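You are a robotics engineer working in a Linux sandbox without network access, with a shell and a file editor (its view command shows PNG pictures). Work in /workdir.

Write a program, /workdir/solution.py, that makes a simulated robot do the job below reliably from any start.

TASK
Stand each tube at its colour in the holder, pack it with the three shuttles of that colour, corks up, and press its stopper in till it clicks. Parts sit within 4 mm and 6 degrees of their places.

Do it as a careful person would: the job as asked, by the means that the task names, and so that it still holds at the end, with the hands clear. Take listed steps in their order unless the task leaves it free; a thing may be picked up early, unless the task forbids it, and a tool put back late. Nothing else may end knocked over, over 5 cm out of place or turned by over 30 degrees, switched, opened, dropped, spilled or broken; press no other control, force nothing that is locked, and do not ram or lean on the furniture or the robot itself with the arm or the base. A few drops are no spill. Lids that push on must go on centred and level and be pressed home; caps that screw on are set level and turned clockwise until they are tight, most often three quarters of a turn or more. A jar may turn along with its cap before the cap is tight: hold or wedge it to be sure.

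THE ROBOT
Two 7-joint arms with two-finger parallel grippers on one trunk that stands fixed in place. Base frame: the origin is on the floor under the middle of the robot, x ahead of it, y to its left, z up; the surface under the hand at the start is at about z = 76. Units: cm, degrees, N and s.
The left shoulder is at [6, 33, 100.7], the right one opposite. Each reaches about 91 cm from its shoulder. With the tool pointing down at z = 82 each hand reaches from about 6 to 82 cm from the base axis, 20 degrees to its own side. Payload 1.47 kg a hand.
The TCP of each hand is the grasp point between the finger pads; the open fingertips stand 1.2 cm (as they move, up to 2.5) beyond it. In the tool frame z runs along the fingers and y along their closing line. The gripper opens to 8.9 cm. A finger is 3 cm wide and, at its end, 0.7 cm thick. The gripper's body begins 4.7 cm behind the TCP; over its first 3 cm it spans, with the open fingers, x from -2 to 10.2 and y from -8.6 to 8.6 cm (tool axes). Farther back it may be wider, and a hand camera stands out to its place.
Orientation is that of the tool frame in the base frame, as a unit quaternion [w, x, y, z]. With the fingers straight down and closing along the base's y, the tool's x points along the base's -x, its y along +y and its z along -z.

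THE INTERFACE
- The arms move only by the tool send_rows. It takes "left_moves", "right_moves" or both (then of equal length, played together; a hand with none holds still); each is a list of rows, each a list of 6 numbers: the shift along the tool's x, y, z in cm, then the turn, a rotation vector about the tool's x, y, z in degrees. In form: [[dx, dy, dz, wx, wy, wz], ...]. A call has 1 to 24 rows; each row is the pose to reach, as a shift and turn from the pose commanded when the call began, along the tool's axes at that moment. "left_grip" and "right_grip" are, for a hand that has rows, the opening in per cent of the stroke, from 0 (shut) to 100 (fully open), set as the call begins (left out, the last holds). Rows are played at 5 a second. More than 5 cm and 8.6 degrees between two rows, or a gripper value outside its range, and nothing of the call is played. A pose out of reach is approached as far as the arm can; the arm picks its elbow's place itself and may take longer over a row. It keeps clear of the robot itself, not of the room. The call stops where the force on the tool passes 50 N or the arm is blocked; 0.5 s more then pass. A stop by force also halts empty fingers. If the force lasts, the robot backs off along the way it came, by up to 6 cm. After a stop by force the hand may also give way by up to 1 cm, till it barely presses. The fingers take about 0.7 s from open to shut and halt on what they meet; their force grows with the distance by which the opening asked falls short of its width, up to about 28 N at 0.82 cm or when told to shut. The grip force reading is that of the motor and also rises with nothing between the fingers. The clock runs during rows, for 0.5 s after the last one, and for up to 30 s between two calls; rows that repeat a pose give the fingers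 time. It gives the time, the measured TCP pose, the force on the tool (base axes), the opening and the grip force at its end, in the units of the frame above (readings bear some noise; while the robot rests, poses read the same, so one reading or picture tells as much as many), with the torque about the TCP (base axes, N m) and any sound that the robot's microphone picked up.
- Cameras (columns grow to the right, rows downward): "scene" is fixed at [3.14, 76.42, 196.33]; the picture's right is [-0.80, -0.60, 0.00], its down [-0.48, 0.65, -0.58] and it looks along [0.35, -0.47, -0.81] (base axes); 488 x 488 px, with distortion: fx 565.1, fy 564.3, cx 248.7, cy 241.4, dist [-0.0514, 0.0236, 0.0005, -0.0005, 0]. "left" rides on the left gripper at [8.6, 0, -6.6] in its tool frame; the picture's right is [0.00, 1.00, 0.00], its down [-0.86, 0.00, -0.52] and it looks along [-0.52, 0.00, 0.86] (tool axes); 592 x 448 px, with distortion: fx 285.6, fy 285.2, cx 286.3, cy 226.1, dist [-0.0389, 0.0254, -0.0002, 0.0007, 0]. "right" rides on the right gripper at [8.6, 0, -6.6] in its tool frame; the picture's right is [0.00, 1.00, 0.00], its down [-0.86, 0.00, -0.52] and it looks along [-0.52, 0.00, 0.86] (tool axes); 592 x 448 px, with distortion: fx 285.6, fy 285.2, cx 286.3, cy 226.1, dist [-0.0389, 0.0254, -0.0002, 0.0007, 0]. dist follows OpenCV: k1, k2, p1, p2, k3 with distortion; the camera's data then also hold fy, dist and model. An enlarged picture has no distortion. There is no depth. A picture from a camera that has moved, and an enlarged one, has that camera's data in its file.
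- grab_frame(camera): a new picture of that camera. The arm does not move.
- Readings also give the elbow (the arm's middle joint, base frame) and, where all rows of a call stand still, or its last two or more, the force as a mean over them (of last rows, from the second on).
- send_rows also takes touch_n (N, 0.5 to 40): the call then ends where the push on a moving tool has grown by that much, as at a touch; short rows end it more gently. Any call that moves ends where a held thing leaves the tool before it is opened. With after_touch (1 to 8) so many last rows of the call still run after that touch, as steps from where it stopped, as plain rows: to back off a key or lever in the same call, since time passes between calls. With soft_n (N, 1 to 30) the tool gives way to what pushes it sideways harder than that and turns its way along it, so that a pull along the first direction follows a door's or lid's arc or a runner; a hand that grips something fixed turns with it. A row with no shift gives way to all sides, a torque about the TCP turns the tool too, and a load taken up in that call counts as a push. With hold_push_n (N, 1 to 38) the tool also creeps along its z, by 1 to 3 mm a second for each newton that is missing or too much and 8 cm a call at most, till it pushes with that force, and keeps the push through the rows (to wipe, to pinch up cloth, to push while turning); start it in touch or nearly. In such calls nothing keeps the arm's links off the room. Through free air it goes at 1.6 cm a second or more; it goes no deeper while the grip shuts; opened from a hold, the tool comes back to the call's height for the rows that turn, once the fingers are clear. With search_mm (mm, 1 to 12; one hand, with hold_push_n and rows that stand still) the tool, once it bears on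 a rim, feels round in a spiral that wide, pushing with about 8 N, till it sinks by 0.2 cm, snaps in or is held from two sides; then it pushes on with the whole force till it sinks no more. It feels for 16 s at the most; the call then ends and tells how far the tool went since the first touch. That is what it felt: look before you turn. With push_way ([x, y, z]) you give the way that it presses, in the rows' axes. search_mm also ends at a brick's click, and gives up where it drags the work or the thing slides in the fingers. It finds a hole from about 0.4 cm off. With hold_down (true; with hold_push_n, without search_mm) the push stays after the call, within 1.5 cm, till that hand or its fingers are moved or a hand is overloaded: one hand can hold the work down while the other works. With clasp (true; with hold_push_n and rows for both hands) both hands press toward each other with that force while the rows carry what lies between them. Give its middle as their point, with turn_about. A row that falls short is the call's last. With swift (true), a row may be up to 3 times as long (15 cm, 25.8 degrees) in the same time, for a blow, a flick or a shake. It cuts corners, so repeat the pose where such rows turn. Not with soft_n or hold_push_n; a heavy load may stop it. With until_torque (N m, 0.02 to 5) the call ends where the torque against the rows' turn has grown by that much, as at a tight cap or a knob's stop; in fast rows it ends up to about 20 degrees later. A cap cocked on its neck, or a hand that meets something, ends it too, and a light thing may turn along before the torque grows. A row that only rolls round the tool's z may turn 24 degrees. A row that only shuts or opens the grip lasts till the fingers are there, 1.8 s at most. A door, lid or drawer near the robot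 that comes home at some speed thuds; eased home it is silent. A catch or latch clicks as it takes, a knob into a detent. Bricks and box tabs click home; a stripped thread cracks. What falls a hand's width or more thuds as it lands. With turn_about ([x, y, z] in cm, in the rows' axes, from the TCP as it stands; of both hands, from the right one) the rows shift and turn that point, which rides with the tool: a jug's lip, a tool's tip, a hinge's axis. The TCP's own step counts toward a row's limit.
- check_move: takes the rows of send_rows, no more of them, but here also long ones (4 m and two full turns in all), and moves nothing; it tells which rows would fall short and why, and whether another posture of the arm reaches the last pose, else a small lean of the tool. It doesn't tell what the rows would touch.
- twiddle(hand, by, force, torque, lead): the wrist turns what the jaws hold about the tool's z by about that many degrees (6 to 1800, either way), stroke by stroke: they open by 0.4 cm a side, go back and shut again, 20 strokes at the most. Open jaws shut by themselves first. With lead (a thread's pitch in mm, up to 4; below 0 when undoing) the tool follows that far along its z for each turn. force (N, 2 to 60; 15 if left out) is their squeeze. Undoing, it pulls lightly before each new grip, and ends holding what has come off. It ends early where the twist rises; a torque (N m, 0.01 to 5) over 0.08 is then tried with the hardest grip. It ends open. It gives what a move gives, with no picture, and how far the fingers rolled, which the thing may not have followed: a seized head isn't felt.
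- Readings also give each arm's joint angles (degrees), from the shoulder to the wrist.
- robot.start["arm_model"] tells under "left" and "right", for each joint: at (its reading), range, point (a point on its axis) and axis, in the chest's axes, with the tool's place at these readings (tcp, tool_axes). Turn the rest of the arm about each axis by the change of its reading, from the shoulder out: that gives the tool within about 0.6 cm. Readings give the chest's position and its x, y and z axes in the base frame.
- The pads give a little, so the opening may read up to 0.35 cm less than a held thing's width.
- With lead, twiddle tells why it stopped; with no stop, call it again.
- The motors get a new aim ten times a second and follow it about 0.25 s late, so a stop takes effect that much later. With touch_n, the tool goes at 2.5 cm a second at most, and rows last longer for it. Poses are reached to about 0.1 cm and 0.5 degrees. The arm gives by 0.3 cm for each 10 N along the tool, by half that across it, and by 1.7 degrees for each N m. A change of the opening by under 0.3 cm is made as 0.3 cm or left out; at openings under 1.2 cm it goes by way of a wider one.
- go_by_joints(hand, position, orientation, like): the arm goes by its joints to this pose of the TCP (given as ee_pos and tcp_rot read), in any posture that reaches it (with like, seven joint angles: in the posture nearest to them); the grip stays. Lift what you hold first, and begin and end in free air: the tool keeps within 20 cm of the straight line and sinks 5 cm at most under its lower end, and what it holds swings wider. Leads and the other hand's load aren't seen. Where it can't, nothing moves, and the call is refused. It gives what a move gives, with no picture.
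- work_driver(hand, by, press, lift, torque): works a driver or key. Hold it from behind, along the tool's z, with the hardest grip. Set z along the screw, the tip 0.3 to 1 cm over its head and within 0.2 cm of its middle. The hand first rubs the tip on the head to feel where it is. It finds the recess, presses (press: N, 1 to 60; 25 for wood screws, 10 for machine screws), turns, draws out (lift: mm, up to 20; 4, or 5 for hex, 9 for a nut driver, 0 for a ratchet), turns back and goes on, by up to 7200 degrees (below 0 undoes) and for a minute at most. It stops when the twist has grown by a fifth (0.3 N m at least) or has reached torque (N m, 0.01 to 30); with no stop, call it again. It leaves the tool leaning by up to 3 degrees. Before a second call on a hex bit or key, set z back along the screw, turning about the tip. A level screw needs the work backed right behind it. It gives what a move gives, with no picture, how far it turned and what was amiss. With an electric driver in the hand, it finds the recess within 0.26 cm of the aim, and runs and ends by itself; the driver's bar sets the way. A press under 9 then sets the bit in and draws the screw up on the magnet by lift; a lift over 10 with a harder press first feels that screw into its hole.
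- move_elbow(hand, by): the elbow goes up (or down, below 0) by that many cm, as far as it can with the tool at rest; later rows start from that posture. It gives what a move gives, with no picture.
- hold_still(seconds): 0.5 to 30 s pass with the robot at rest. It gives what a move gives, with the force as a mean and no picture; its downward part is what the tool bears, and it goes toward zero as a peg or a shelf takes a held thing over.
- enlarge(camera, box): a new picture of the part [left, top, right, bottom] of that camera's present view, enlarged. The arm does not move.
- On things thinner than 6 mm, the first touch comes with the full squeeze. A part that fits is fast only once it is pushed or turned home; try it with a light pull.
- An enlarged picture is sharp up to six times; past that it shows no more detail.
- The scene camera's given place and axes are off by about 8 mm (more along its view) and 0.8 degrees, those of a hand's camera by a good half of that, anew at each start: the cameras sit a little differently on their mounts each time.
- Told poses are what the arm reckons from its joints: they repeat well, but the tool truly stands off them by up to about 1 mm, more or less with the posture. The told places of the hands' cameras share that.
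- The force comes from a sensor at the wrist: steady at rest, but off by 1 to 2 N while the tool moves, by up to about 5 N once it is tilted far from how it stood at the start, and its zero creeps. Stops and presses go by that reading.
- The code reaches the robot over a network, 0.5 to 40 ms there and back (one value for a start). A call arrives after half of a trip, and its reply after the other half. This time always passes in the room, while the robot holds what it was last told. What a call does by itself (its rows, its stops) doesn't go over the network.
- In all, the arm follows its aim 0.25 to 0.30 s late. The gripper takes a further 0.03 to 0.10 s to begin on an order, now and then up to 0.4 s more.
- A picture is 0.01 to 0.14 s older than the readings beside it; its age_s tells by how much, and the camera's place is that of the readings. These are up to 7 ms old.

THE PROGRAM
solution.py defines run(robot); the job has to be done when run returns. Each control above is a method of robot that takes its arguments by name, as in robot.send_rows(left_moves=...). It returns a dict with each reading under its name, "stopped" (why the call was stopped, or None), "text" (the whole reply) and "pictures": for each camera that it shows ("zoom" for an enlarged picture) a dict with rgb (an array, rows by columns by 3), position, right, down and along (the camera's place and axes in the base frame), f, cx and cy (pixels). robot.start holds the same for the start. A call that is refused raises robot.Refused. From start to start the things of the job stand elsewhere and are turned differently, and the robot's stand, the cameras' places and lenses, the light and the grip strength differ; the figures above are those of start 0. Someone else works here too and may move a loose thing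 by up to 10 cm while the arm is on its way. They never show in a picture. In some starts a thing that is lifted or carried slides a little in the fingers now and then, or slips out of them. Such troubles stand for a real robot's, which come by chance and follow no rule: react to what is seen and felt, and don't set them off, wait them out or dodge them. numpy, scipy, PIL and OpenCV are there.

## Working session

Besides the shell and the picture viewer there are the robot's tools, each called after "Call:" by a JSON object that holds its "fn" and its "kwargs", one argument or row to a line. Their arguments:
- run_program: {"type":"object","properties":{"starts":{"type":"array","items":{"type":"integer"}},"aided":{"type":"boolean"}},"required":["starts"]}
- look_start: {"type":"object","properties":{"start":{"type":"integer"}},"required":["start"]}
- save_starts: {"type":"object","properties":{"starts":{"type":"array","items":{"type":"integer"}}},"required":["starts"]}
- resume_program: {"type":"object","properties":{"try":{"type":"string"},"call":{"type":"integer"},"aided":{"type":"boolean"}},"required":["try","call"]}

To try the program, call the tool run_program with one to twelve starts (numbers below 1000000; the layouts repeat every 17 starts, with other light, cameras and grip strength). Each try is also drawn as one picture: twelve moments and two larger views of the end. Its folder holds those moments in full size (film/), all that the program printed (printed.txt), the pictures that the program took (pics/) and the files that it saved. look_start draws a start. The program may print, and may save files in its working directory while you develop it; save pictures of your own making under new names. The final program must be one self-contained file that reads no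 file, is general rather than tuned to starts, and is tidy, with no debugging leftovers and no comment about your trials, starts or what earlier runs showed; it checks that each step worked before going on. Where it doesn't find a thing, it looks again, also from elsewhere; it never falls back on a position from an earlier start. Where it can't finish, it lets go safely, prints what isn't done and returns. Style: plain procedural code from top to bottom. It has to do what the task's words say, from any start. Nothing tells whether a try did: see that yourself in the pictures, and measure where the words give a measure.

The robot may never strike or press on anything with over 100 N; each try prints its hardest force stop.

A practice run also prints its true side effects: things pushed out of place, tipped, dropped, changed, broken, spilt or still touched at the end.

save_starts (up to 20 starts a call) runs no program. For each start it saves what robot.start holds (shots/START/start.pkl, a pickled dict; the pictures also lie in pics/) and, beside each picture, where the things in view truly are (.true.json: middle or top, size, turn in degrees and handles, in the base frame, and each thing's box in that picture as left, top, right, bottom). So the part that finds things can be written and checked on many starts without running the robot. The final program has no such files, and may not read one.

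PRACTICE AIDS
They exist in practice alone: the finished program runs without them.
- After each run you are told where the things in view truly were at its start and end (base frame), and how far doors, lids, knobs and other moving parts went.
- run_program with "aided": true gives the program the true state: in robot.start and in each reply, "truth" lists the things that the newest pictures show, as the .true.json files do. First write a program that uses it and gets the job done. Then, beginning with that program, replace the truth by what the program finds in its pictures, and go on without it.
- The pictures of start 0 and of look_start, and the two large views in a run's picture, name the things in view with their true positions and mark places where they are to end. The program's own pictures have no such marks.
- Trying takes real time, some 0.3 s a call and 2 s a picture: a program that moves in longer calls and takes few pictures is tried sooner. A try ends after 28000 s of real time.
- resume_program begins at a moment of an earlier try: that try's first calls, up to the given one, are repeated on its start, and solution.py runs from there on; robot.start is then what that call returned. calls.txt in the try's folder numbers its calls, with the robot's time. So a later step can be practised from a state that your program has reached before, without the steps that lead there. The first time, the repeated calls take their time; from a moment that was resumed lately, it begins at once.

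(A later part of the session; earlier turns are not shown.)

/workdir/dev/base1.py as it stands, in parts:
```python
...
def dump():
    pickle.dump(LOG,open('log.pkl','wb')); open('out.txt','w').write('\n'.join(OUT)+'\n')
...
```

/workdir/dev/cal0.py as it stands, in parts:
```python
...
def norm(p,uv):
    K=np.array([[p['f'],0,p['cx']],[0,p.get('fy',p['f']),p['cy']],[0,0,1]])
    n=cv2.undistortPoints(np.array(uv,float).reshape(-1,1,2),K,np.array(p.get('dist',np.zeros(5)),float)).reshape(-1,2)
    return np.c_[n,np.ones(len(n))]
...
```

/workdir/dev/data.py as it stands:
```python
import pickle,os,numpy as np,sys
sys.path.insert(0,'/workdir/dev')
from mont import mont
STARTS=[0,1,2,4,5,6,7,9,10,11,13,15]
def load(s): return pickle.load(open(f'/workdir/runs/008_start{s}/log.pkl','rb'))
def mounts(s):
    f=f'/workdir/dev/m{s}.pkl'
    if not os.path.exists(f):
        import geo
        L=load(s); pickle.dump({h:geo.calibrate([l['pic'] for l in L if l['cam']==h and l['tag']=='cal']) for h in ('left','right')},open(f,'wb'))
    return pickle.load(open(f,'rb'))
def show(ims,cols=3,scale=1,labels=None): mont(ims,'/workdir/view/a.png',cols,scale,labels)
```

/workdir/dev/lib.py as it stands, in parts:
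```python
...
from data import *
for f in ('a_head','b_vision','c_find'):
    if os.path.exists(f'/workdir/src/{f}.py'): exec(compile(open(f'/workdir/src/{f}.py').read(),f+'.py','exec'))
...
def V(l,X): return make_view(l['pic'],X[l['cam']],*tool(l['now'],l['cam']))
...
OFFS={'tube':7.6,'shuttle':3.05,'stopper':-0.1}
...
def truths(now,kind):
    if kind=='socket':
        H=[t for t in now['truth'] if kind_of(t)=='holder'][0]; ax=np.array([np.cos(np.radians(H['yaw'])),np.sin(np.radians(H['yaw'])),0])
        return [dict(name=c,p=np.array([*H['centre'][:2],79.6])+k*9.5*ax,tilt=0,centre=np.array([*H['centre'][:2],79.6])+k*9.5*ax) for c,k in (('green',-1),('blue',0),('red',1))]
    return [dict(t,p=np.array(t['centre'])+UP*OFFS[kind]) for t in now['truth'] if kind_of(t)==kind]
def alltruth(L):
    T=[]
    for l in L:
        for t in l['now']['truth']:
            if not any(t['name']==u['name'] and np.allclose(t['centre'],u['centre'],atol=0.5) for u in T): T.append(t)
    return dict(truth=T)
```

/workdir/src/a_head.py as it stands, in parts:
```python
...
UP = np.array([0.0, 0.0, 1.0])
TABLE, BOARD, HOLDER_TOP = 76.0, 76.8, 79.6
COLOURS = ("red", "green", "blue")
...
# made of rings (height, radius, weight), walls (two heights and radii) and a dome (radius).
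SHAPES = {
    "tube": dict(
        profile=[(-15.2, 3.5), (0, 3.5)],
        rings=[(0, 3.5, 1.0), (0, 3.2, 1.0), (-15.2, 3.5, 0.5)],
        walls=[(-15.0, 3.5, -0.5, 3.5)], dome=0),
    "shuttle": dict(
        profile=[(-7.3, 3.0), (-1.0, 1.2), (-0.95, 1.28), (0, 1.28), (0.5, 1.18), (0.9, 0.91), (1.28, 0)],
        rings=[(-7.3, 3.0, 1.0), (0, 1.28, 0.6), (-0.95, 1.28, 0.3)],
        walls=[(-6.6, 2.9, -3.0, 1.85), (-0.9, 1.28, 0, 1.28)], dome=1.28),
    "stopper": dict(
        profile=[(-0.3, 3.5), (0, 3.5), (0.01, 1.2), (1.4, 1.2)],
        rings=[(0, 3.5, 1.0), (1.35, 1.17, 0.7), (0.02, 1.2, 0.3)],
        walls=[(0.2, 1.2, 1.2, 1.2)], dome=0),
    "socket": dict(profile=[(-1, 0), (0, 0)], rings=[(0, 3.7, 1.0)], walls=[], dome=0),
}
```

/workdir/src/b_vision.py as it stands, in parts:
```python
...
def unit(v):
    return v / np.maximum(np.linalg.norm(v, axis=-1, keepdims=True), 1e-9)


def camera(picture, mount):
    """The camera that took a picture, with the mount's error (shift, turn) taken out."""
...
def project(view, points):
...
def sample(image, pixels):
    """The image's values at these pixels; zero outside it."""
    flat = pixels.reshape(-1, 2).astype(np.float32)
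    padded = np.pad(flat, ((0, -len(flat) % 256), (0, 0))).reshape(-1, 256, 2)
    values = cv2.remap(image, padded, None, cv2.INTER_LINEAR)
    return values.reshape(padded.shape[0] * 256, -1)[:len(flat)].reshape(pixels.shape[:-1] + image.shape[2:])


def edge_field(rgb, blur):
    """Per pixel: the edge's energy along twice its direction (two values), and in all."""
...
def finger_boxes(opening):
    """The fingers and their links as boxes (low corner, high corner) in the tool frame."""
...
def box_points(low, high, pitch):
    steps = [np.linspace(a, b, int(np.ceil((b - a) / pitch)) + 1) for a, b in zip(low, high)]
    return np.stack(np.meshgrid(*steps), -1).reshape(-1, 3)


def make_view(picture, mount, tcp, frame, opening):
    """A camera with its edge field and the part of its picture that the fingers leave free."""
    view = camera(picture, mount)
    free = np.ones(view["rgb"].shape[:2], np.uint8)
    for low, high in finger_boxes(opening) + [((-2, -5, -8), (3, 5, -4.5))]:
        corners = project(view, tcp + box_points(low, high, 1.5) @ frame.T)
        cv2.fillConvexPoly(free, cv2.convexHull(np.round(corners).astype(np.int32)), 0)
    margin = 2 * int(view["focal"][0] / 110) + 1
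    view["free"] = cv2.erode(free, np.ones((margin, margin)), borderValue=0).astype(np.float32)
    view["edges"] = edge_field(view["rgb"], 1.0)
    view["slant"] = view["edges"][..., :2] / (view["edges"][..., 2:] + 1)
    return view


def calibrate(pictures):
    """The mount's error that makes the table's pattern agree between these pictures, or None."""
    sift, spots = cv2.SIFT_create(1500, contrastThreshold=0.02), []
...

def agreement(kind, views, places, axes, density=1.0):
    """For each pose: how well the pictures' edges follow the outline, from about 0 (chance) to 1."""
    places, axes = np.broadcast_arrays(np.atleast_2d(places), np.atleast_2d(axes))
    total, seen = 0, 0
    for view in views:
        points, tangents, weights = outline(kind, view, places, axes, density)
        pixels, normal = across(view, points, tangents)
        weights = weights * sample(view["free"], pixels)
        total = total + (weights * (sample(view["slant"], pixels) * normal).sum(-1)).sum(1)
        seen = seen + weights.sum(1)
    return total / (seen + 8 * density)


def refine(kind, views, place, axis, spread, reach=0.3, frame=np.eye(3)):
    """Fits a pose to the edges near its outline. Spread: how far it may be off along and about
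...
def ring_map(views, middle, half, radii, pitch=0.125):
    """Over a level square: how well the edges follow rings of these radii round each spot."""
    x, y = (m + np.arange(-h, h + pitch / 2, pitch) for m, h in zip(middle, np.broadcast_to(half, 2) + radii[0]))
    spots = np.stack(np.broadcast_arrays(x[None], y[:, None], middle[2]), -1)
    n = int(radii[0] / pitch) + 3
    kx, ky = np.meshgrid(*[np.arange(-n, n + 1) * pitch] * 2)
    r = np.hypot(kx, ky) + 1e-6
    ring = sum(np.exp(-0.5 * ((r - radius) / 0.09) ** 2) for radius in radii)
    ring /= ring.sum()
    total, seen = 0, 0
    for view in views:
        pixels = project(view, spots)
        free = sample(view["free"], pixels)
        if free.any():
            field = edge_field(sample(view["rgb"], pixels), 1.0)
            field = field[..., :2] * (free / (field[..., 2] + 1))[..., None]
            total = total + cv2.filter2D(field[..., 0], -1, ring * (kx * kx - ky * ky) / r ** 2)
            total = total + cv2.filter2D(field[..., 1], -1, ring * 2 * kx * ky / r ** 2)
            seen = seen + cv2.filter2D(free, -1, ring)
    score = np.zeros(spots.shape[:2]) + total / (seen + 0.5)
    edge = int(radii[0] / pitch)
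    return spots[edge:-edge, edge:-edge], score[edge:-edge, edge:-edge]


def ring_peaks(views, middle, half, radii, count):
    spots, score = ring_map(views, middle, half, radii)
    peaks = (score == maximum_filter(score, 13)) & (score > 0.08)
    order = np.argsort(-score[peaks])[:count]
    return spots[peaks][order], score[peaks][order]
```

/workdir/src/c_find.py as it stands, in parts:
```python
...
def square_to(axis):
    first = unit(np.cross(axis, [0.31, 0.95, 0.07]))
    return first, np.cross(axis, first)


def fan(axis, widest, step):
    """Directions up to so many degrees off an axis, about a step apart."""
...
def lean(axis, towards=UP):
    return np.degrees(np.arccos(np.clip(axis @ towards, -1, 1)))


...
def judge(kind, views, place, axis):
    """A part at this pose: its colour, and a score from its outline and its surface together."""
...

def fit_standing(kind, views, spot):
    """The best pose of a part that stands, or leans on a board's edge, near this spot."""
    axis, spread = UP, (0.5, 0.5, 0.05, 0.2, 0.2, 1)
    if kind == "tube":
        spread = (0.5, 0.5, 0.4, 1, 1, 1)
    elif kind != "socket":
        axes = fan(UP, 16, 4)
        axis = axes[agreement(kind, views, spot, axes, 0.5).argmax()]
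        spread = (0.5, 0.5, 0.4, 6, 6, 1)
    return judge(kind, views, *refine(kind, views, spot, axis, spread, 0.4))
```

```bash
cd /workdir/src; python3 - <<'E'
import re
s=open('a_head.py').read()
s=s[:s.index('SHAPES = {')]+'''SHAPES = {
    "tube": dict(
        profile=[(-15.2, 3.5), (0, 3.5)],
        rings=[(0, 3.5, 1.0), (0, 3.2, 1.0), (-15.2, 3.5, 0.5)],
        walls=[(-15.0, 3.5, -0.5, 3.5)], dome=0),
    "shuttle": dict(
        profile=[(-7.25, 3.02), (-1.0, 1.2), (-0.95, 1.26), (0.05, 1.26), (0.5, 1.16), (0.9, 0.89), (1.27, 0)],
        rings=[(-7.25, 3.02, 1.0), (0.05, 1.27, 0.5), (-0.95, 1.26, 0.2)],
        walls=[(-6.6, 2.94, -3.0, 1.89), (-0.9, 1.26, 0, 1.26)], dome=1.27),
    "cork": dict(profile=[(-1, 0), (0, 0)], rings=[(0.05, 1.27, 0.5)], walls=[], dome=1.27),
    "stopper": dict(
        profile=[(-0.2, 3.5), (0, 3.5), (0.01, 1.18), (1.35, 1.18)],
        rings=[(0, 3.5, 1.0), (1.33, 1.17, 0.7), (0.02, 1.18, 0.3)],
        walls=[(0.2, 1.18, 1.2, 1.18)], dome=0),
    "socket": dict(profile=[(-1, 0), (0, 0)], rings=[(-0.1, 3.62, 1.0)], walls=[], dome=0),
}
FOOT = {"tube": 15.2, "shuttle": 7.4, "stopper": 1.0}
MARKS = {"tube": (3.5, 3.2), "shuttle": (1.3,), "stopper": (3.5,), "socket": (3.65,)}
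SURE = {"tube": 0.45, "shuttle": 0.45, "stopper": 0.42, "socket": 0.52}
RIM = HOLDER_TOP - 2.4 + FOOT["tube"]
CORKS = [RIM - 14.8 + FOOT["shuttle"] + 2.5 * layer for layer in range(3)]

SHOULDER = {"left": np.array([6, 33, 100.7]), "right": np.array([6, -33, 100.7])}
SIDE = {"left": 1, "right": -1}
SURVEY = [(42, 40, 110, 0, 20), (58, 44, 110, 30, 35), (64, 26, 110, -5, 30), (60, 4, 108, -20, 40),
          (48, 14, 110, -40, 25)]
CLEAR = 96.0

# How each part is taken: the hand's usual pitch, the openings (%) before and in the grip, and its width.
GRIPS = {
    "tube": dict(pitch=28, wide=95, shut=74, width=6.9),
    "shuttle": dict(pitch=33, wide=50, shut=24, width=2.5),
    "stopper": dict(pitch=25, wide=48, shut=0, width=2.4),
}


class Setback(Exception):
    """A step didn't come out as it should."""
'''
open('a_head.py','w').write(s)
s=open('b_vision.py').read()
s=s.replace('''    view["edges"] = edge_field(view["rgb"], 1.0)
    view["slant"] = view["edges"][..., :2] / (view["edges"][..., 2:] + 1)
    return view
''','''    view["edges"] = edge_field(view["rgb"], 1.0)
    blurred = edge_field(view["rgb"], view["focal"][0] / 150)
    for name, field in (("fine", view["edges"]), ("coarse", blurred)):
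        view[name] = field[..., :2] / (field[..., 2:] + 1)
    view["tcp"], view["frame"] = tcp, frame
    return view
''')
s=s.replace('def agreement(kind, views, places, axes, density=1.0):','def agreement(kind, views, places, axes, scale="fine"):')
s=s.replace('    total, seen = 0, 0\n    for view in views:\n        points, tangents','    density = 1.0 if scale == "fine" else 0.5\n    total, seen = 0, 0\n    for view in views:\n        points, tangents')
s=s.replace('view["slant"]','view[scale]')
s=s.replace('''        free = sample(view["free"], pixels)
        if free.any():''','''        free = sample(view["free"], pixels) * (unit(view["at"] - spots)[..., 2] > 0.6)
        if free.any():''')
open('b_vision.py','w').write(s)
s=open('c_find.py').read()
s=s[:s.index('def fit_standing')]+'''def best_fit(kind, views, places, axes, spread, frame=np.eye(3), tries=3):
    """Tries these poses, fits the few best that differ, and keeps the one that the edges bear out."""
    places, axes = (v.reshape(-1, 3) for v in np.broadcast_arrays(places, axes))
    scores, fits = agreement(kind, views, places, axes, "coarse"), []
    for _ in range(tries):
        i = scores.argmax()
        if scores[i] > -1:
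            fits.append(refine(kind, views, places[i], axes[i], spread, 0.35, frame))
            scores[np.linalg.norm(places - places[i], axis=1) + 7 * np.linalg.norm(axes - axes[i], axis=1) < 0.6] = -1
    return max(fits, key=lambda pose: agreement(kind, views, *pose)[0])


def facing(views, spot, count=5):
    """The views that show a spot best."""
    worth = [sample(view["free"], project(view, spot + box_points((-2, -2, 0), (2, 2, 0), 2))).mean()
             * max(unit(view["at"] - spot)[2] - 0.5, 0) for view in views]
    return [views[i] for i in np.argsort(worth)[::-1][:count] if worth[i] > 0.03]


def fit_standing(kind, views, spot):
    """The best pose of a part that stands, or leans on a board's edge, near this spot."""
    if kind == "socket":
        return judge(kind, views, *refine(kind, views, spot, UP, (0.5, 0.5, 0.05, 0.2, 0.2, 1), 0.4))
    sight = np.mean([(view["at"] - spot) / (view["at"] - spot)[2] for view in views], 0)
    places = spot + np.array([-0.7, -0.35, 0, 0.35])[:, None, None] * sight
    axes, tilt = {"tube": (UP, 1), "shuttle": (fan(UP, 15, 3), 5), "stopper": (fan(UP, 16, 8), 8)}[kind]
    return judge(kind, views, *best_fit(kind, views, places, axes, (0.5, 0.5, 0.4, tilt, tilt, 1), tries=2))


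def find_standing(kind, views, middle, half, count):
    """The standing parts of a kind in a level square, the surest first."""
    found = []
    for spot in ring_peaks(views, middle, half, MARKS[kind], count)[0]:
        if facing(views, spot):
            found.append(fit_standing(kind, facing(views, spot), spot))
    return distinct([part for part in found if part["score"] > SURE[kind]])


def distinct(parts):
    kept = []
    for part in sorted(parts, key=lambda part: -part["score"]):
        room = 2.0 if part["kind"] == "shuttle" else 5.0
        if all(np.linalg.norm(part["place"] - other["place"]) > room for other in kept):
            kept.append(part)
    return kept


def blot_out(view, kind, place, axis):
    """The view without what this part covers."""
    first, second = square_to(axis)
    t = np.linspace(0, 2 * np.pi, 36)[:, None]
    points = [place + h * axis + (r + 0.1) * (np.cos(t) * first + np.sin(t) * second)
              for h, r in SHAPES[kind]["profile"]]
    free = view["free"].copy()
    cv2.fillConvexPoly(free, cv2.convexHull(project(view, np.concatenate(points)).astype(np.int32)), 0)
    return dict(view, free=free)


def fit_held(kind, view, held):
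    """A part's pose in the tool frame, and its score. It may have slid or swung between the pads."""
    tcp, frame = view["tcp"], view["frame"]
    place, axis = tcp + frame @ held[0], frame @ held[1]
    side = frame[:, 1]
    ahead = np.cross(side, axis)
    swing = np.radians(np.arange(-24, 25, 2 if kind == "shuttle" else 4))[:, None, None]
    shifts = box_points((-0.6, 0, -1.2), (0.6, 0, 0.6), 0.3) @ np.array([ahead, side, axis])
    pose = best_fit(kind, [view], place + shifts, np.cos(swing) * axis + np.sin(swing) * ahead,
                    (0.4, 0.15, 0.4, 1.5, 5, 1), np.column_stack([ahead, side, axis]))
    return (frame.T @ (pose[0] - tcp), frame.T @ pose[1]), agreement(kind, [view], *pose)[0]


def count_corks(views, mouth):
    """How many shuttles a tube holds, from how deep the top cork is."""
    scores = []
    for height in CORKS:
        places = np.array([mouth[0], mouth[1], height]) + box_points((-0.4, -0.4, 0), (0.4, 0.4, 0), 0.2)
        pose = best_fit("cork", views, places, UP, (0.3, 0.3, 0.1, 0.1, 0.1, 1), tries=1)
        scores.append(agreement("cork", views, *pose)[0] * (abs(pose[0][2] - height) < 0.8))
    return 1 + int(np.argmax(scores)) if max(scores) > 0.4 else 0
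'''
open('c_find.py','w').write(s)
E
cat > d_motion.py <<'E'


# ---------------------------------------------------------------- moving an arm

def hand_frame(heading, pitch):
    """The tool's axes with the fingers pitched forward from straight down and the camera ahead."""
    return Rotation.from_euler("ZY", [heading, -pitch], degrees=True).as_matrix() * [1, -1, -1]


def bearing(arm, place):
    off = place - SHOULDER[arm["hand"]]
    return np.degrees(np.arctan2(off[1], off[0]))


def turn_onto(start, goal):
    """The least turn that takes one direction to another."""
    return Rotation.from_rotvec(unit(np.cross(start, goal)) * np.radians(lean(start, goal))).as_matrix()


def reading(arm, name):
    return arm["reply"][arm["hand"] + "_" + name]


def measured(arm):
    frame = Rotation.from_quat(np.roll(reading(arm, "tcp_rot"), -1)).as_matrix()
    return np.array(reading(arm, "ee_pos"), float), frame


def move(arm, *poses, grip=None, step=4.5, rest=1, **options):
    """Takes the tool through these poses. Tells whether it ended at a touch."""
    path, (at, axes) = [], arm["aim"]
    for place, frame in poses or [arm["aim"]]:
        twist = Rotation.from_matrix(axes.T @ frame).as_rotvec()
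        count = int(np.ceil(max(np.linalg.norm(place - at) / step, np.linalg.norm(twist) / 0.14, 1)))
        for share in np.minimum(np.arange(1, count + rest + 1) / count, 1):
            path.append((at + share * (place - at), axes @ Rotation.from_rotvec(share * twist).as_matrix()))
        at, axes = place, frame
    if grip is not None:
        options[arm["hand"] + "_grip"] = grip
    for i in range(0, len(path), 20):
        at, axes = arm["aim"]
        options[arm["hand"] + "_moves"] = [
            (axes.T @ (place - at)).tolist() + Rotation.from_matrix(axes.T @ frame).as_rotvec(degrees=True).tolist()
            for place, frame in path[i:i + 20]]
        arm["reply"] = arm["robot"].send_rows(**options)
        arm["aim"] = path[i:i + 20][-1]
        stopped = arm["reply"]["stopped"]
        if stopped and "touch_n" in options and "row's line" in stopped:
            arm["aim"] = measured(arm)[0], axes
            return True
        if stopped:
            arm["aim"] = measured(arm)
            raise Setback(stopped)
    return False


def shift(arm, by, **options):
    return move(arm, (arm["aim"][0] + by, arm["aim"][1]), **options)


def squeeze(arm, grip):
    move(arm, grip=grip, rest=3)


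def travel(arm, place, frame, hang=3.5, grip=None):
    """Up, across and down to a pose, with what hangs so far under the TCP clear of the tubes. The
    way across keeps to the near side of the table."""
    start, axes = arm["aim"]
    height = max(CLEAR + hang, place[2])
    poses = [(np.array([start[0], start[1], height]), axes)] if start[2] < height - 1 else []
    if abs(place[1] - start[1]) > 12 and abs(place[0] - start[0]) > 4:
        near, far = sorted([start, place], key=lambda p: p[0])
        twist = Rotation.from_matrix(axes.T @ frame).as_rotvec() * (0.2 if far is start else 0.8)
        poses.append((np.array([near[0], far[1], height]), axes @ Rotation.from_rotvec(twist).as_matrix()))
    poses.append((np.array([place[0], place[1], height]), frame))
    if place[2] < height:
        poses.append((place, frame))
    move(arm, *poses, grip=grip)


def park(arm):
    x, y, z, heading, pitch = SURVEY[0]
    travel(arm, np.array([x, y * SIDE[arm["hand"]], z], float), hand_frame(heading, pitch))


def unfold(robot, hand):
    """Brings an arm from its start to its parking place, with the camera ahead of the fingers."""
    arm = dict(robot=robot, hand=hand, reply=robot.start, mount=None, held=None)
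    arm["aim"] = tcp, frame = measured(arm)
    lens = camera(robot.start["pictures"][hand], np.zeros(6))
    arm["lens"] = dict(lens, at=frame.T @ (lens["at"] - tcp), axes=frame.T @ lens["axes"])
    x, y, z, heading, pitch = SURVEY[0]
    place, turned = np.array([x, y * SIDE[hand], z], float), hand_frame(heading, pitch)
    move(arm, (np.array([tcp[0], tcp[1], z]), frame), (place, frame), grip=100)
    arm["reply"] = robot.go_by_joints(hand=hand, position=place.tolist(), like=[-10, -30, 0, 135, 0, 55, 0],
                                      orientation=np.roll(Rotation.from_matrix(turned).as_quat(), 1).tolist())
    arm["aim"] = place, turned
    return arm


def take_picture(arm, spots=None, room=0.0):
    """A picture with the tool's pose and opening; enlarged round these spots if there are any."""
    if spots is None:
        arm["reply"] = arm["robot"].grab_frame(camera=arm["hand"])
        picture = arm["reply"]["pictures"][arm["hand"]]
    else:
        tcp, frame = arm["aim"]
        points = np.concatenate([spot + box_points((-room, -room, 0), (room, room, 0), room) for spot in spots])
        pixels = project(arm["lens"], (points - tcp) @ frame)
        size = np.array(arm["lens"]["rgb"].shape[1::-1])
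        half = np.minimum(max(np.ptp(pixels, axis=0).max() / 2 + 10, 80), size / 2).astype(int)
        middle = np.clip((pixels.min(0) + pixels.max(0)) / 2, half, size - half).astype(int)
        arm["reply"] = arm["robot"].enlarge(camera=arm["hand"], box=np.r_[middle - half, middle + half].tolist())
        picture = arm["reply"]["pictures"]["zoom"]
    frame = camera(picture, np.zeros(6))["axes"] @ arm["lens"]["axes"].T
    return picture, measured(arm)[0], frame, reading(arm, "opening")


def look(arm, *spots, room=4.5):
    picture, *tool = take_picture(arm, spots, room)
    return make_view(picture, arm["mount"], *tool)


# ---------------------------------------------------------------- choosing the hand's pose

def stretch(arm, tcp, frame):
    """How far the wrist would be from the shoulder."""
    out = tcp - 24.7 * frame[:, 2] - SHOULDER[arm["hand"]]
    return np.linalg.norm(out - 7.6 * unit(out - (out @ frame[:, 2]) * frame[:, 2]))


def reachable(arm, frame, *places):
    return all(22 < stretch(arm, place, frame) < 62 for place in places)


def hand_points(opening):
    boxes = finger_boxes(opening)
    boxes += [((-2, -5, -14), (3, 5, -4.5)), ((-5.3, -1.8, -11.7), (-2, 1.8, -8.2)),
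              ((3, -2.5, -9.7), (10.8, 2.5, -6.5)), ((-4.5, -4.5, -30), (4.5, 4.5, -14))]
    return np.concatenate([box_points(low, high, 1.6) for low, high in boxes])


def obstacles(job, leave_out=None):
    """What stands on the table, as upright cylinders: x, y, radius, top."""
    found = [(*place[:2], 6.5, HOLDER_TOP) for place in job["sockets"].values()]
    for part in job["parts"]:
        if part is not leave_out:
            profile = np.array(SHAPES[part["kind"]]["profile"])
            for height in np.linspace(profile[0, 0], profile[-1, 0], 8):
                middle, radius = part["place"] + height * part["axis"], np.interp(height, *profile.T)
                found.append((*middle[:2], radius, middle[2] + radius * np.hypot(*part["axis"][:2])))
    return np.array(found + [(0, 0, 0, 0)])


def clearance(points, cylinders):
    aside = np.hypot(points[:, :1] - cylinders[:, 0], points[:, 1:2] - cylinders[:, 1]) - cylinders[:, 2]
    return np.maximum(aside, points[:, 2:] - cylinders[:, 3]).min()


def grip_offset(kind, pitch):
    """Where the part's origin and axis lie in the tool frame when it is taken at this pitch."""
    frame = hand_frame(0, pitch)
    if kind == "tube":
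        return frame.T @ [0, 0, 0.8], frame.T @ UP
    corner = np.array([-1.5 * np.sign(pitch), 0, 2.5])
    return corner + frame.T @ [0.3 * np.sign(pitch), 0, 0.95 if kind == "shuttle" else -0.25], frame.T @ UP


def hand_pose(held, place, axis, heading):
    """The tool's pose that has a held part at this place, with the fingers along this heading."""
    pitch = np.degrees(np.arctan2(held[1][0], -held[1][2]))
    frame = hand_frame(heading, pitch)
    frame = turn_onto(UP, axis) @ turn_onto(frame @ held[1], UP) @ frame
    return place - frame @ held[0], frame


def best_heading(job, arm, kind, held, place, axis, leave_out):
    """The heading at which the hand reaches a place with most room round it, and what it costs."""
    hand = hand_points(GRIPS[kind]["wide"] * 0.089)
    cylinders = obstacles(job, leave_out)
    cylinders = cylinders[np.linalg.norm(cylinders[:, :2] - place[:2], axis=1) < 32]
    best = np.inf, None
    for swing in (0, 12, -12, 24, -24, 36, -36, 50, -50, 65, -65):
        heading, cost = bearing(arm, place) + swing, abs(swing) / 30
        tcp, frame = hand_pose(held, place, axis, heading)
        high = np.array([tcp[0], tcp[1], max(CLEAR + FOOT[kind] + 1, tcp[2] + 9)])
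        back = high - 8 * unit(frame[:, 0] * [1, 1, 0])
        if cost < best[0] and reachable(arm, frame, tcp, high, back):
            room = clearance(tcp + hand @ frame.T, cylinders) if len(cylinders) else np.inf
            if room > 0.1:
                best = min(best, (cost + 3 * max(1.2 - room, 0) ** 2, heading))
    return best


def plan_grip(job, part, goal, leave_out):
    """The arm, the part's pose in its hand and the headings for taking it and for putting it at the goal."""
    kind, plans = part["kind"], []
    for arm in job["arms"]:
        for change in (0, 5, -5, 10, -10, 15, 20, -15):
            held = grip_offset(kind, GRIPS[kind]["pitch"] + change)
            cost = abs(change) / 8 + max(-SIDE[arm["hand"]] * part["place"][1], 0) / 3
            if all(cost < plan[0] for plan in plans):
                taking = best_heading(job, arm, kind, held, part["place"], part["axis"], part)
                putting = best_heading(job, arm, kind, held, goal, UP, leave_out)
                plans.append((cost + taking[0] + putting[0], arm, held, taking[1]))
    cost, *plan = min(plans, key=lambda plan: plan[0])
    if np.isinf(cost):
        raise Setback(f"no hand can take the {kind} to its place")
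    return plan
E
cat > e_job.py <<'E'


# ---------------------------------------------------------------- the steps of the job

def survey(job):
    """Looks over the table with both hands and notes where everything is."""
    views, aside = [], [(0, 0), (-4, 5), (2, -5)][job["surveys"] % 3]
    job["surveys"] += 1
    for arm in job["arms"]:
        side, shots = SIDE[arm["hand"]], []
        for x, y, z, heading, pitch in SURVEY:
            place = np.array([x + aside[0], (y + aside[1]) * side, z], float)
            move(arm, (place, hand_frame(heading * side, pitch)), grip=100, rest=2)
            shots.append(take_picture(arm))
        park(arm)
        if arm["mount"] is None:
            arm["mount"] = calibrate([shot[0] for shot in shots])
        if arm["mount"] is not None:
            views += [make_view(picture, arm["mount"], *tool) for picture, *tool in shots]
    if any(arm["mount"] is None for arm in job["arms"]):
        raise Setback("a hand's camera couldn't be set against the table")

    def search(kind, height, count):
        return find_standing(kind, views, np.array([62, 5, height]), np.array([28, 64]), count)

    for socket in search("socket", HOLDER_TOP, 6)[::-1]:
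        if socket["colour"]:
            job["sockets"][socket["colour"]] = socket["place"]
    job["parts"] = (search("tube", BOARD + FOOT["tube"], 6) + search("shuttle", BOARD + FOOT["shuttle"], 24)
                    + search("stopper", BOARD + FOOT["stopper"], 10) + search("stopper", RIM + 0.2, 3))


def take_arm(job, arm):
    """Parks the other arm if it was the last one at work."""
    if job["busy"] is not None and job["busy"] is not arm:
        park(job["busy"])
    job["busy"] = arm


def pick_up(job, part, goal, leave_out=None):
    """Looks at a part closely, takes it and lifts it. Gives the arm that holds it."""
    kind, grip = part["kind"], GRIPS[part["kind"]]
    arm, held, heading = plan_grip(job, part, goal, leave_out)
    take_arm(job, arm)
    tcp, frame = hand_pose(held, part["place"], part["axis"], heading)
    ahead = unit(frame[:, 0] * [1, 1, 0])
    above = np.array([tcp[0], tcp[1], max(CLEAR + 3.5, tcp[2] + 7)])
    travel(arm, above - 8 * ahead, frame, grip=grip["wide"])
    views = [look(arm, part["place"], part["place"] - FOOT[kind] * part["axis"] / 2, room=6)]
    move(arm, (above, frame), (tcp + 6 * UP, frame), step=3)
    views.append(look(arm, part["place"], room=4))
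    found = find_standing(kind, views, part["place"], 1.5, 2)
    if not found or found[0]["colour"] not in (None, part["colour"]):
        raise Setback(f"the {kind} isn't where it was")
    part.update(place=found[0]["place"], axis=found[0]["axis"] if lean(found[0]["axis"]) > 4 else UP)
    tcp, frame = hand_pose(held, part["place"], part["axis"], heading)
    move(arm, (tcp + 4 * part["axis"], frame))
    if move(arm, (tcp, frame), step=1, touch_n=4) and np.linalg.norm(arm["aim"][0] - tcp) > 0.3:
        raise Setback(f"the fingers met something beside the {kind}")
    view = look(arm, part["place"], part["place"] - FOOT[kind] * part["axis"], room=3.6)
    seen, score = fit_held(kind, view, held)
    if score < 0.3 or np.linalg.norm(seen[0] - held[0]) > 0.7:
        raise Setback(f"the {kind} isn't between the fingers")
    squeeze(arm, grip["shut"])
    if abs(reading(arm, "opening") - grip["width"]) > 0.25:
        raise Setback(f"the fingers didn't close on the {kind}")
    arm["held"] = dict(part=part, pose=held, heading=heading)
    job["parts"] = [other for other in job["parts"] if other is not part]
    shift(arm, 3 * UP, step=1.5, rest=0)
    return arm


def foot_error(view, held, kind, mouth):
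    """How far the mouth lies, across, from the foot of the held part."""
    foot = view["tcp"] + view["frame"] @ (held[0] - FOOT[kind] * held[1])
    return (mouth - foot) * [1, 1, 0]


def line_up(job, arm, target, mouth, leave_out, gap):
    """Brings the held part upright over a socket's or tube's mouth, its foot a gap above it. Gives
    the mouth's place as it is seen now."""
    kind = arm["held"]["part"]["kind"]
    stand = FOOT[kind] * UP
    heading = best_heading(job, arm, kind, arm["held"]["pose"], mouth + stand - (2.4 if kind == "tube" else 0) * UP,
                           UP, leave_out)[1]
    if heading is None:
        raise Setback(f"no room for the hand at the {target}")
    for _ in range(4):
        tcp, frame = hand_pose(arm["held"]["pose"], np.array([mouth[0], mouth[1], CLEAR]) + stand, UP, heading)
        travel(arm, tcp - 8 * unit(frame[:, 0] * [1, 1, 0]), frame, hang=tcp[2] - CLEAR)
        tcp, frame = arm["aim"]
        view = look(arm, mouth, tcp + frame @ arm["held"]["pose"][0], room=4 if kind != "shuttle" else 3.5)
        held, score = fit_held(kind, view, arm["held"]["pose"])
        if score < 0.3:
            continue
        swung = lean(held[1], arm["held"]["pose"][1])
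        arm["held"]["pose"] = held
        view = blot_out(view, kind, view["tcp"] + view["frame"] @ held[0], view["frame"] @ held[1])
        spots = ring_peaks([view], mouth, 2.0, MARKS[target], 1)[0]
        pose = refine(target, [view], spots[0] if len(spots) else mouth, UP, (0.5, 0.5, 0.1, 0.3, 0.3, 1))
        if agreement(target, [view], *pose)[0] < 0.35:
            raise Setback(f"the {target} isn't where it was")
        mouth = pose[0]
        if swung > 6:
            continue
        tcp, frame = hand_pose(held, mouth + stand + gap * UP, UP, heading)
        move(arm, (np.array([tcp[0], tcp[1], arm["aim"][0][2]]), frame), (tcp, frame), step=3)
        view = look(arm, mouth, mouth + stand, room=3.7)
        now, score = fit_held(kind, view, held)
        if np.linalg.norm(foot_error(view, now, kind, mouth) - foot_error(view, held, kind, mouth)) < 0.25:
            shift(arm, foot_error(view, held, kind, mouth))
            return mouth
    raise Setback(f"the {kind} couldn't be lined up with the {target}")


def lower_in(job, arm, target, mouth, leave_out, depth, enough, touch):
    """Lowers the held part into a mouth, by this depth or till it touches at least so far in."""
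    for _ in range(4):
        mouth = line_up(job, arm, target, mouth, leave_out, 0.8)
        level = arm["aim"][0][2] - 0.8
        shift(arm, -(depth + 0.8) * UP, step=0.5, touch_n=touch)
        if level - arm["aim"][0][2] > enough:
            return mouth, level - arm["aim"][0][2]
        shift(arm, 2 * UP)
    raise Setback(f"the part kept catching on the {target}'s edge")


def let_go(arm, grip):
    squeeze(arm, grip)
    part, arm["held"] = arm["held"]["part"], None
    return part


def look_down(arm, place, back):
    """A view from above, with the camera so far behind a place."""
    frame = arm["aim"][1]
    lens = frame @ arm["lens"]["at"]
    spot = place - lens - back * unit(frame[:, 0] * [1, 1, 0])
    travel(arm, np.array([spot[0], spot[1], CLEAR + 4.5]), frame, hang=4.5)
    return look(arm, place, room=4.2)


def the_part(job, kind, colour):
    found = [part for part in job["parts"] if part["kind"] == kind and part["colour"] == colour
             and (kind == "tube" or part["place"][2] < RIM - 5)]
    if not found:
        raise Setback(f"no {kind} found" if colour is None else f"no {colour} {kind} found")
    return min(found, key=lambda part: part["place"][0]) if kind != "tube" else found[0]


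def stand_tube(job, colour):
    tube = the_part(job, "tube", colour)
    if colour not in job["sockets"]:
        raise Setback(f"no {colour} socket found")
    socket = job["sockets"][colour]
    if np.linalg.norm(tube["place"] - [socket[0], socket[1], RIM]) < 0.5:
        return
    arm = pick_up(job, tube, np.array([socket[0], socket[1], RIM]))
    socket, depth = lower_in(job, arm, "socket", socket, None, 3.0, 1.9, 5)
    job["sockets"][colour] = socket
    let_go(arm, 92)
    place = np.array([socket[0], socket[1], RIM])
    found = find_standing("tube", [look_down(arm, place, 0)], place, 1.0, 1)
    if not found or np.linalg.norm(found[0]["place"] - place) > 0.5:
        raise Setback(f"the {colour} tube doesn't stand in its socket")
    job["parts"].append(dict(found[0], colour=colour))


def pack_shuttle(job, colour):
    tube = the_part(job, "tube", colour)
    mouth = np.array([tube["place"][0], tube["place"][1], RIM])
    arm = pick_up(job, the_part(job, "shuttle", colour), mouth + 0.8 * UP, tube)
    mouth, depth = lower_in(job, arm, "tube", mouth, tube, 6.6, 3.0, 3)
    tube["place"] = mouth
    let_go(arm, 38)
    count = count_corks([look_down(arm, mouth, 1.5), look_down(arm, mouth, -1.5)], mouth)
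    job["counts"].append(count)


def close_tube(job, colour):
    tube = the_part(job, "tube", colour)
    mouth = np.array([tube["place"][0], tube["place"][1], RIM])
    arm = pick_up(job, the_part(job, "stopper", None), mouth + 0.2 * UP, tube)
    mouth, depth = lower_in(job, arm, "tube", mouth, tube, 1.2, 0.3, 4)
    level, clicked = arm["aim"][0][2], False
    for _ in range(10):
        shift(arm, -0.2 * UP)
        clicked = clicked or "snap" in arm["reply"]["text"]
        if reading(arm, "contact_force")[2] > (24 if clicked else 36):
            break
    shift(arm, (measured(arm)[0][2] - arm["aim"][0][2]) * UP)
    if not clicked:
        raise Setback(f"the {colour} tube's stopper didn't click")
    let_go(arm, 48)
    found = find_standing("stopper", [look_down(arm, mouth, 0)], mouth + 0.2 * UP, 1.0, 1)
    job["parts"] += found


def clear_hands(job):
    """After a setback: puts back what a hand still holds, and parks the arms."""
    arm = job["busy"]
    if arm is None:
        return
    held, arm["held"] = arm["held"], None
    if held and abs(reading(arm, "opening") - GRIPS[held["part"]["kind"]]["width"]) < 0.15:
        part = held["part"]
        tcp, frame = hand_pose(held["pose"], part["place"], part["axis"], held["heading"])
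        travel(arm, tcp + 2 * UP, frame, hang=FOOT[part["kind"]] + 2)
        shift(arm, -2.2 * UP, step=0.5, touch_n=3)
    squeeze(arm, min(reading(arm, "opening") / 0.089 + 16, 100))
    park(arm)
    job["busy"] = None


def run(robot):
    job = dict(arms=[unfold(robot, hand) for hand in SIDE], busy=None, sockets={}, parts=[], surveys=0, counts=[])
    steps = [(step, colour) for step in (stand_tube, pack_shuttle, pack_shuttle, pack_shuttle, close_tube)
             for colour in COLOURS]
    fresh = False
    for step, colour in steps:
        for attempt in range(3):
            try:
                if not fresh:
                    clear_hands(job)
                    survey(job)
                    fresh = True
                step(job, colour)
                break
            except Setback as why:
                fresh = False
                job["why"] = str(why)
        else:
            print("not done:", step.__name__, colour, job["why"])
            break
    clear_hands(job)
E
cat > z_dev.py <<'E'


# ---- dev wrapper
import pickle, sys, time, traceback
_LOG, _OUT, _STATE = [], [], dict(n=0, call=0, reply={})
_run = run
def _say(*a): _OUT.append(f"[{_STATE['call']} t{_STATE['reply'].get('time', 0):.0f} p{_STATE['n']}] " + " ".join(str(x) for x in a))
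def _fmt(v):
    if isinstance(v, dict) and "kind" in v: return f"<{v['kind']} {v['colour']} {np.round(v['place'], 2)} lean {lean(v['axis']):.1f} s{v['score']:.2f}>"
    if isinstance(v, dict): return v.get("hand", "{}")
    if isinstance(v, (list, tuple)): return "[" + ", ".join(_fmt(x) for x in v) + "]"
    if isinstance(v, np.ndarray): return str(np.round(v, 2)) if v.size < 7 else "M"
    if isinstance(v, (float, np.floating)): return f"{v:.2f}"
    return str(v)
class _Proxy:
    def __init__(s, r): s._r = r; s.start = r.start; s.Refused = r.Refused
    def __getattr__(s, name):
        def f(**kw):
            r = getattr(s._r, name)(**kw); _STATE["call"] += 1
            pics = {k: {a: b for a, b in p.items() if a != "rgb"} for k, p in (r.get("pictures") or {}).items()}
            if pics: _STATE["n"] += 1
            if name != "check_move": _STATE["reply"] = r
            stack = [f.name for f in traceback.extract_stack()[:-1] if not f.name.startswith(("_", "<"))]
            _LOG.append(dict(call=_STATE["call"], name=name, kw=kw, pics=pics, n=_STATE["n"], stack=stack[-6:], now={k: v for k, v in r.items() if k not in ("pictures", "text")}, heard=[l for l in r["text"].split("\n") if "heard" in l]))
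            if r.get("stopped") and "row's line" not in r["stopped"]: _say("STOP", r["stopped"])
            if _LOG[-1]["heard"]: _say(_LOG[-1]["heard"])
            return r
        return f
def _trace(name, args=True):
    g = globals().get(name)
    if g is None: return
    def _w(*a, **k):
        if args == "pre": _say(">>", name, *[_fmt(x) for x in a[1:]])
        t = time.process_time()
        r = g(*a, **k)
        if args != "pre": _say(name, *([_fmt(x) for x in a if isinstance(x, str)] if args else []), "->", _fmt(r))
        if name == "calibrate": _STATE.setdefault("mounts", []).append(r)
        if name == "survey": _say("world", "%.1fs" % (time.process_time() - t), {k: v.round(2) for k, v in a[0]["sockets"].items()}, *["\n      " + _fmt(p) for p in a[0]["parts"]])
        _LOG.append(dict(fn=name, call=_STATE["call"], n=_STATE["n"], res=r if name in ("fit_held", "line_up", "lower_in", "count_corks", "find_standing") else None, args=[x for x in a if isinstance(x, (str, tuple, np.ndarray))]))
        return r
    _w.__name__ = name
    globals()[name] = _w
for _n in ("stand_tube", "pack_shuttle", "close_tube", "survey", "pick_up", "clear_hands", "set_right"): _trace(_n, "pre")
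for _n in ("calibrate", "plan_grip", "fit_held", "line_up", "lower_in", "count_corks"): _trace(_n)
def _sb(self, *a):
    Exception.__init__(self, *a); _say("SETBACK", *a); _STATE.setdefault("sb", []).append(str(a[0])[:40])
Setback.__init__ = _sb
def run(robot):
    try: _run(_Proxy(robot))
    except Exception: _say(traceback.format_exc()); print(traceback.format_exc()[-600:])
    print(_STATE.get("sb", [])[:6])
    pickle.dump(dict(log=_LOG, mounts=_STATE.get("mounts"), start={k: v for k, v in robot.start.items() if k != "pictures"}), open("log.pkl", "wb")); open("out.txt", "w").write("\n".join(_OUT) + "\n")
E
cat > ../dev/build.sh <<'E'
#!/bin/bash
cd /workdir/src
if [ "$1" = final ]; then cat [a-y]_*.py > ../solution.py; else cat [a-z]_*.py > ../solution.py; fi
python3 -m py_compile ../solution.py && wc -l ../solution.py
E
chmod +x ../dev/build.sh; ../dev/build.sh; cd ../dev; sed -i "s/for f in ('a_head','b_vision','c_find'):/for f in sorted(x[:-3] for x in os.listdir('\/workdir\/src') if x[0] in 'abcdefgh' and x.endswith('.py')):/" lib.py; cat > t7.py <<'E'
from lib import *
from base1 import frame as fr
print(np.abs(hand_frame(30,35)-fr(30,35)).max())
for s in STARTS:
    L=load(s); X=mounts(s); T=alltruth(L); t0=time.time()
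    views=[V(l,X) for l in L[:5]+L[11:16]]
    def search(kind,height,count): return find_standing(kind, views, np.array([62, 5, height]), np.array([28, 64]), count)
    job=dict(arms=[dict(hand=h) for h in SIDE],sockets={})
    out=[]; F={}
    for kind,h,n in (('socket',79.6,6),('tube',92,6),('shuttle',84.2,24),('stopper',77.8,10)):
        F[kind]=f=search(kind,h,n); tr=truths(T,kind); e=[]
        for t in tr:
            g=min(f,key=lambda g:np.linalg.norm(g['place']-t['p'])); e.append([np.linalg.norm(g['place']-g['axis']*OFFS.get(kind,0)-t['centre']),abs(lean(g['axis'])-t['tilt']),-g['score'],kind!='stopper' and (g['colour'] or '-') not in t['name']])
        out.append(f"{kind} {len(f)} {np.max(e,0)}")
    t1=time.time()
    job['sockets']={f['colour']:f['place'] for f in F['socket'][::-1]}; job['parts']=F['tube']+F['shuttle']+F['stopper']; pl=[]
    for c in COLOURS:
        t=the_part(job,'tube',c); g=np.r_[job['sockets'][c][:2],RIM]; a,held,hd=plan_grip(job,t,g,None); pl.append((a['hand'][0],round(np.degrees(np.arctan2(held[1][0],-held[1][2]))),round(hd-bearing(a,t['place'])))); t['place']=g
    for k,cs in (('shuttle',COLOURS*3),('stopper',COLOURS)):
      for c in cs:
        t=the_part(job,'tube',c); p=the_part(job,k,c if k=='shuttle' else None); a,held,hd=plan_grip(job,p,t['place']+0.5*UP,t); pl.append((a['hand'][0],round(np.degrees(np.arctan2(held[1][0],-held[1][2]))),round(hd-bearing(a,p['place'])))); job['parts']=[q for q in job['parts'] if q is not p]
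    print(s,*out,round(t1-t0,1),round(time.time()-t1,1)); print('    ',' '.join('%s%d/%d'%p for p in pl))
E
python3 t7.py
```

```text
951 ../solution.py
2.220446049250313e-16
0 socket 3 [ 0.21  0.01 -0.89  0.  ] tube 3 [ 0.16  0.24 -0.77  0.  ] shuttle 9 [ 0.17  0.5  -0.59  0.  ] stopper 3 [ 0.21  2.81 -0.78  0.  ] 12.9 0.3
     l28/50 l28/0 l28/0 r33/50 r33/0 r33/0 r33/0 r33/0 r33/0 r33/0 r33/0 r33/0 l25/0 l25/0 l25/0Traceback (most recent call last):
  File "/workdir/dev/t7.py", line 18, in <module>
    t=the_part(job,'tube',c); g=np.r_[job['sockets'][c][:2],RIM]; a,held,hd=plan_grip(job,t,g,None); pl.append((a['hand'][0],round(np.degrees(np.arctan2(held[1][0],-held[1][2]))),round(hd-bearing(a,t['place'])))); t['place']=g
                                      ~~~~~~~~~~~~~~^^^
KeyError: 'green'
```

```bash
cd /workdir/dev; cat > t8.py <<'E'
from lib import *
def cols(views,place,axis,low,high):
    first, second = square_to(axis)
    t = np.linspace(0, 2 * np.pi, 36, endpoint=False)[:, None]
    out = np.cos(t) * first + np.sin(t) * second
    strip = np.linspace(low, high, 5)
    points = place + strip[:, :1, None] * axis + strip[:, 1:, None] * out
    normals = unit((high[0] - low[0]) * out + (low[1] - high[1]) * axis)
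    R=[]
    for view in views:
        sight = view["at"] - points; pixels = project(view, points)
        w = np.maximum((unit(sight) * normals).sum(-1) - 0.2, 0) * sample(view["free"], pixels)
        if (w>0).sum()>10: R.append(np.median(sample(view["rgb"], pixels)[w>0],0))
    return R
D={}
for s in STARTS:
    L=load(s); X=mounts(s); T=alltruth(L); views=[V(l,X) for l in L[:5]+L[11:16]]
    for kind,nm,lo,hi in [('socket','floor',(-2.4,1.5),(-2.4,0.5)),('tube','wall',(-5,3.5),(-1,3.5)),('tube','rim',(0,3.42),(0,3.28)),('shuttle','band',(-.7,1.27),(-.25,1.27)),('shuttle','dome',(0.7,1.07),(1.2,0.4)),('stopper','top',(0,3.2),(0,1.0)),('socket','wood',(0,4.5),(0,4.0))]:
        for t in truths(T,kind):
            vs=facing(views,t['p']); f=fit_standing(kind,vs,t['p'])
            c=[c for c in COLOURS if c in t['name']] if nm in('floor','wall','band') else ''
            r=cols(vs,f['place'],f['axis'],lo,hi)
            if r: D.setdefault((nm,*c),[]).append(np.median(r,0))
for k,v in D.items():
    h=cv2.cvtColor(np.array(v,np.float32)[None]/255,cv2.COLOR_RGB2HSV)[0]; h[:,0]=(h[:,0]+60)%360-60
    print(k,len(v),'H',np.percentile(h[:,0],[0,5,50,95,100]).round(),'S',np.percentile(h[:,1],[0,5,50,95,100]),'V',np.percentile(h[:,2],[0,50,100]))
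E
python3 t8.py
```

```text
('floor', 'green') 12 H [131. 143. 158. 165. 169.] S [0.43 0.44 0.48 0.55 0.57] V [0.25 0.35 0.57]
('floor', 'blue') 12 H [224. 224. 226. 227. 227.] S [0.56 0.6  0.68 0.71 0.72] V [0.37 0.6  0.81]
('floor', 'red') 12 H [-8. -7. -4.  0.  1.] S [0.57 0.57 0.61 0.68 0.69] V [0.3  0.54 0.69]
('wall', 'green') 12 H [ 66.  97. 146. 151. 152.] S [0.45 0.46 0.53 0.59 0.6 ] V [0.16 0.39 0.51]
('wall', 'blue') 12 H [217. 220. 226. 239. 240.] S [0.3  0.36 0.63 0.72 0.73] V [0.17 0.36 0.82]
('wall', 'red') 12 H [-3. -2.  0.  5.  6.] S [0.65 0.68 0.75 0.82 0.83] V [0.26 0.35 0.6 ]
('rim',) 36 H [23. 24. 29. 38. 40.] S [0.12 0.15 0.31 0.47 0.5 ] V [0.4  0.57 0.8 ]
('band', 'green') 36 H [ 58.  69. 117. 140. 151.] S [0.16 0.19 0.35 0.46 0.57] V [0.16 0.25 0.46]
('band', 'blue') 36 H [-51. 224. 233. 284. 297.] S [0.14 0.19 0.43 0.66 0.69] V [0.2  0.33 0.61]
('band', 'red') 36 H [-14.  -3.   4.   8.   9.] S [0.24 0.38 0.68 0.78 0.81] V [0.3  0.39 0.59]
('dome',) 108 H [-60. -12. 211. 272. 292.] S [0.   0.   0.06 0.14 0.2 ] V [0.55 0.88 1.  ]
('top',) 36 H [-43. -20.  26. 250. 254.] S [0.03 0.05 0.12 0.31 0.34] V [0.34 0.56 0.99]
('wood',) 36 H [20. 21. 28. 34. 35.] S [0.27 0.28 0.39 0.54 0.6 ] V [0.44 0.64 0.86]
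```

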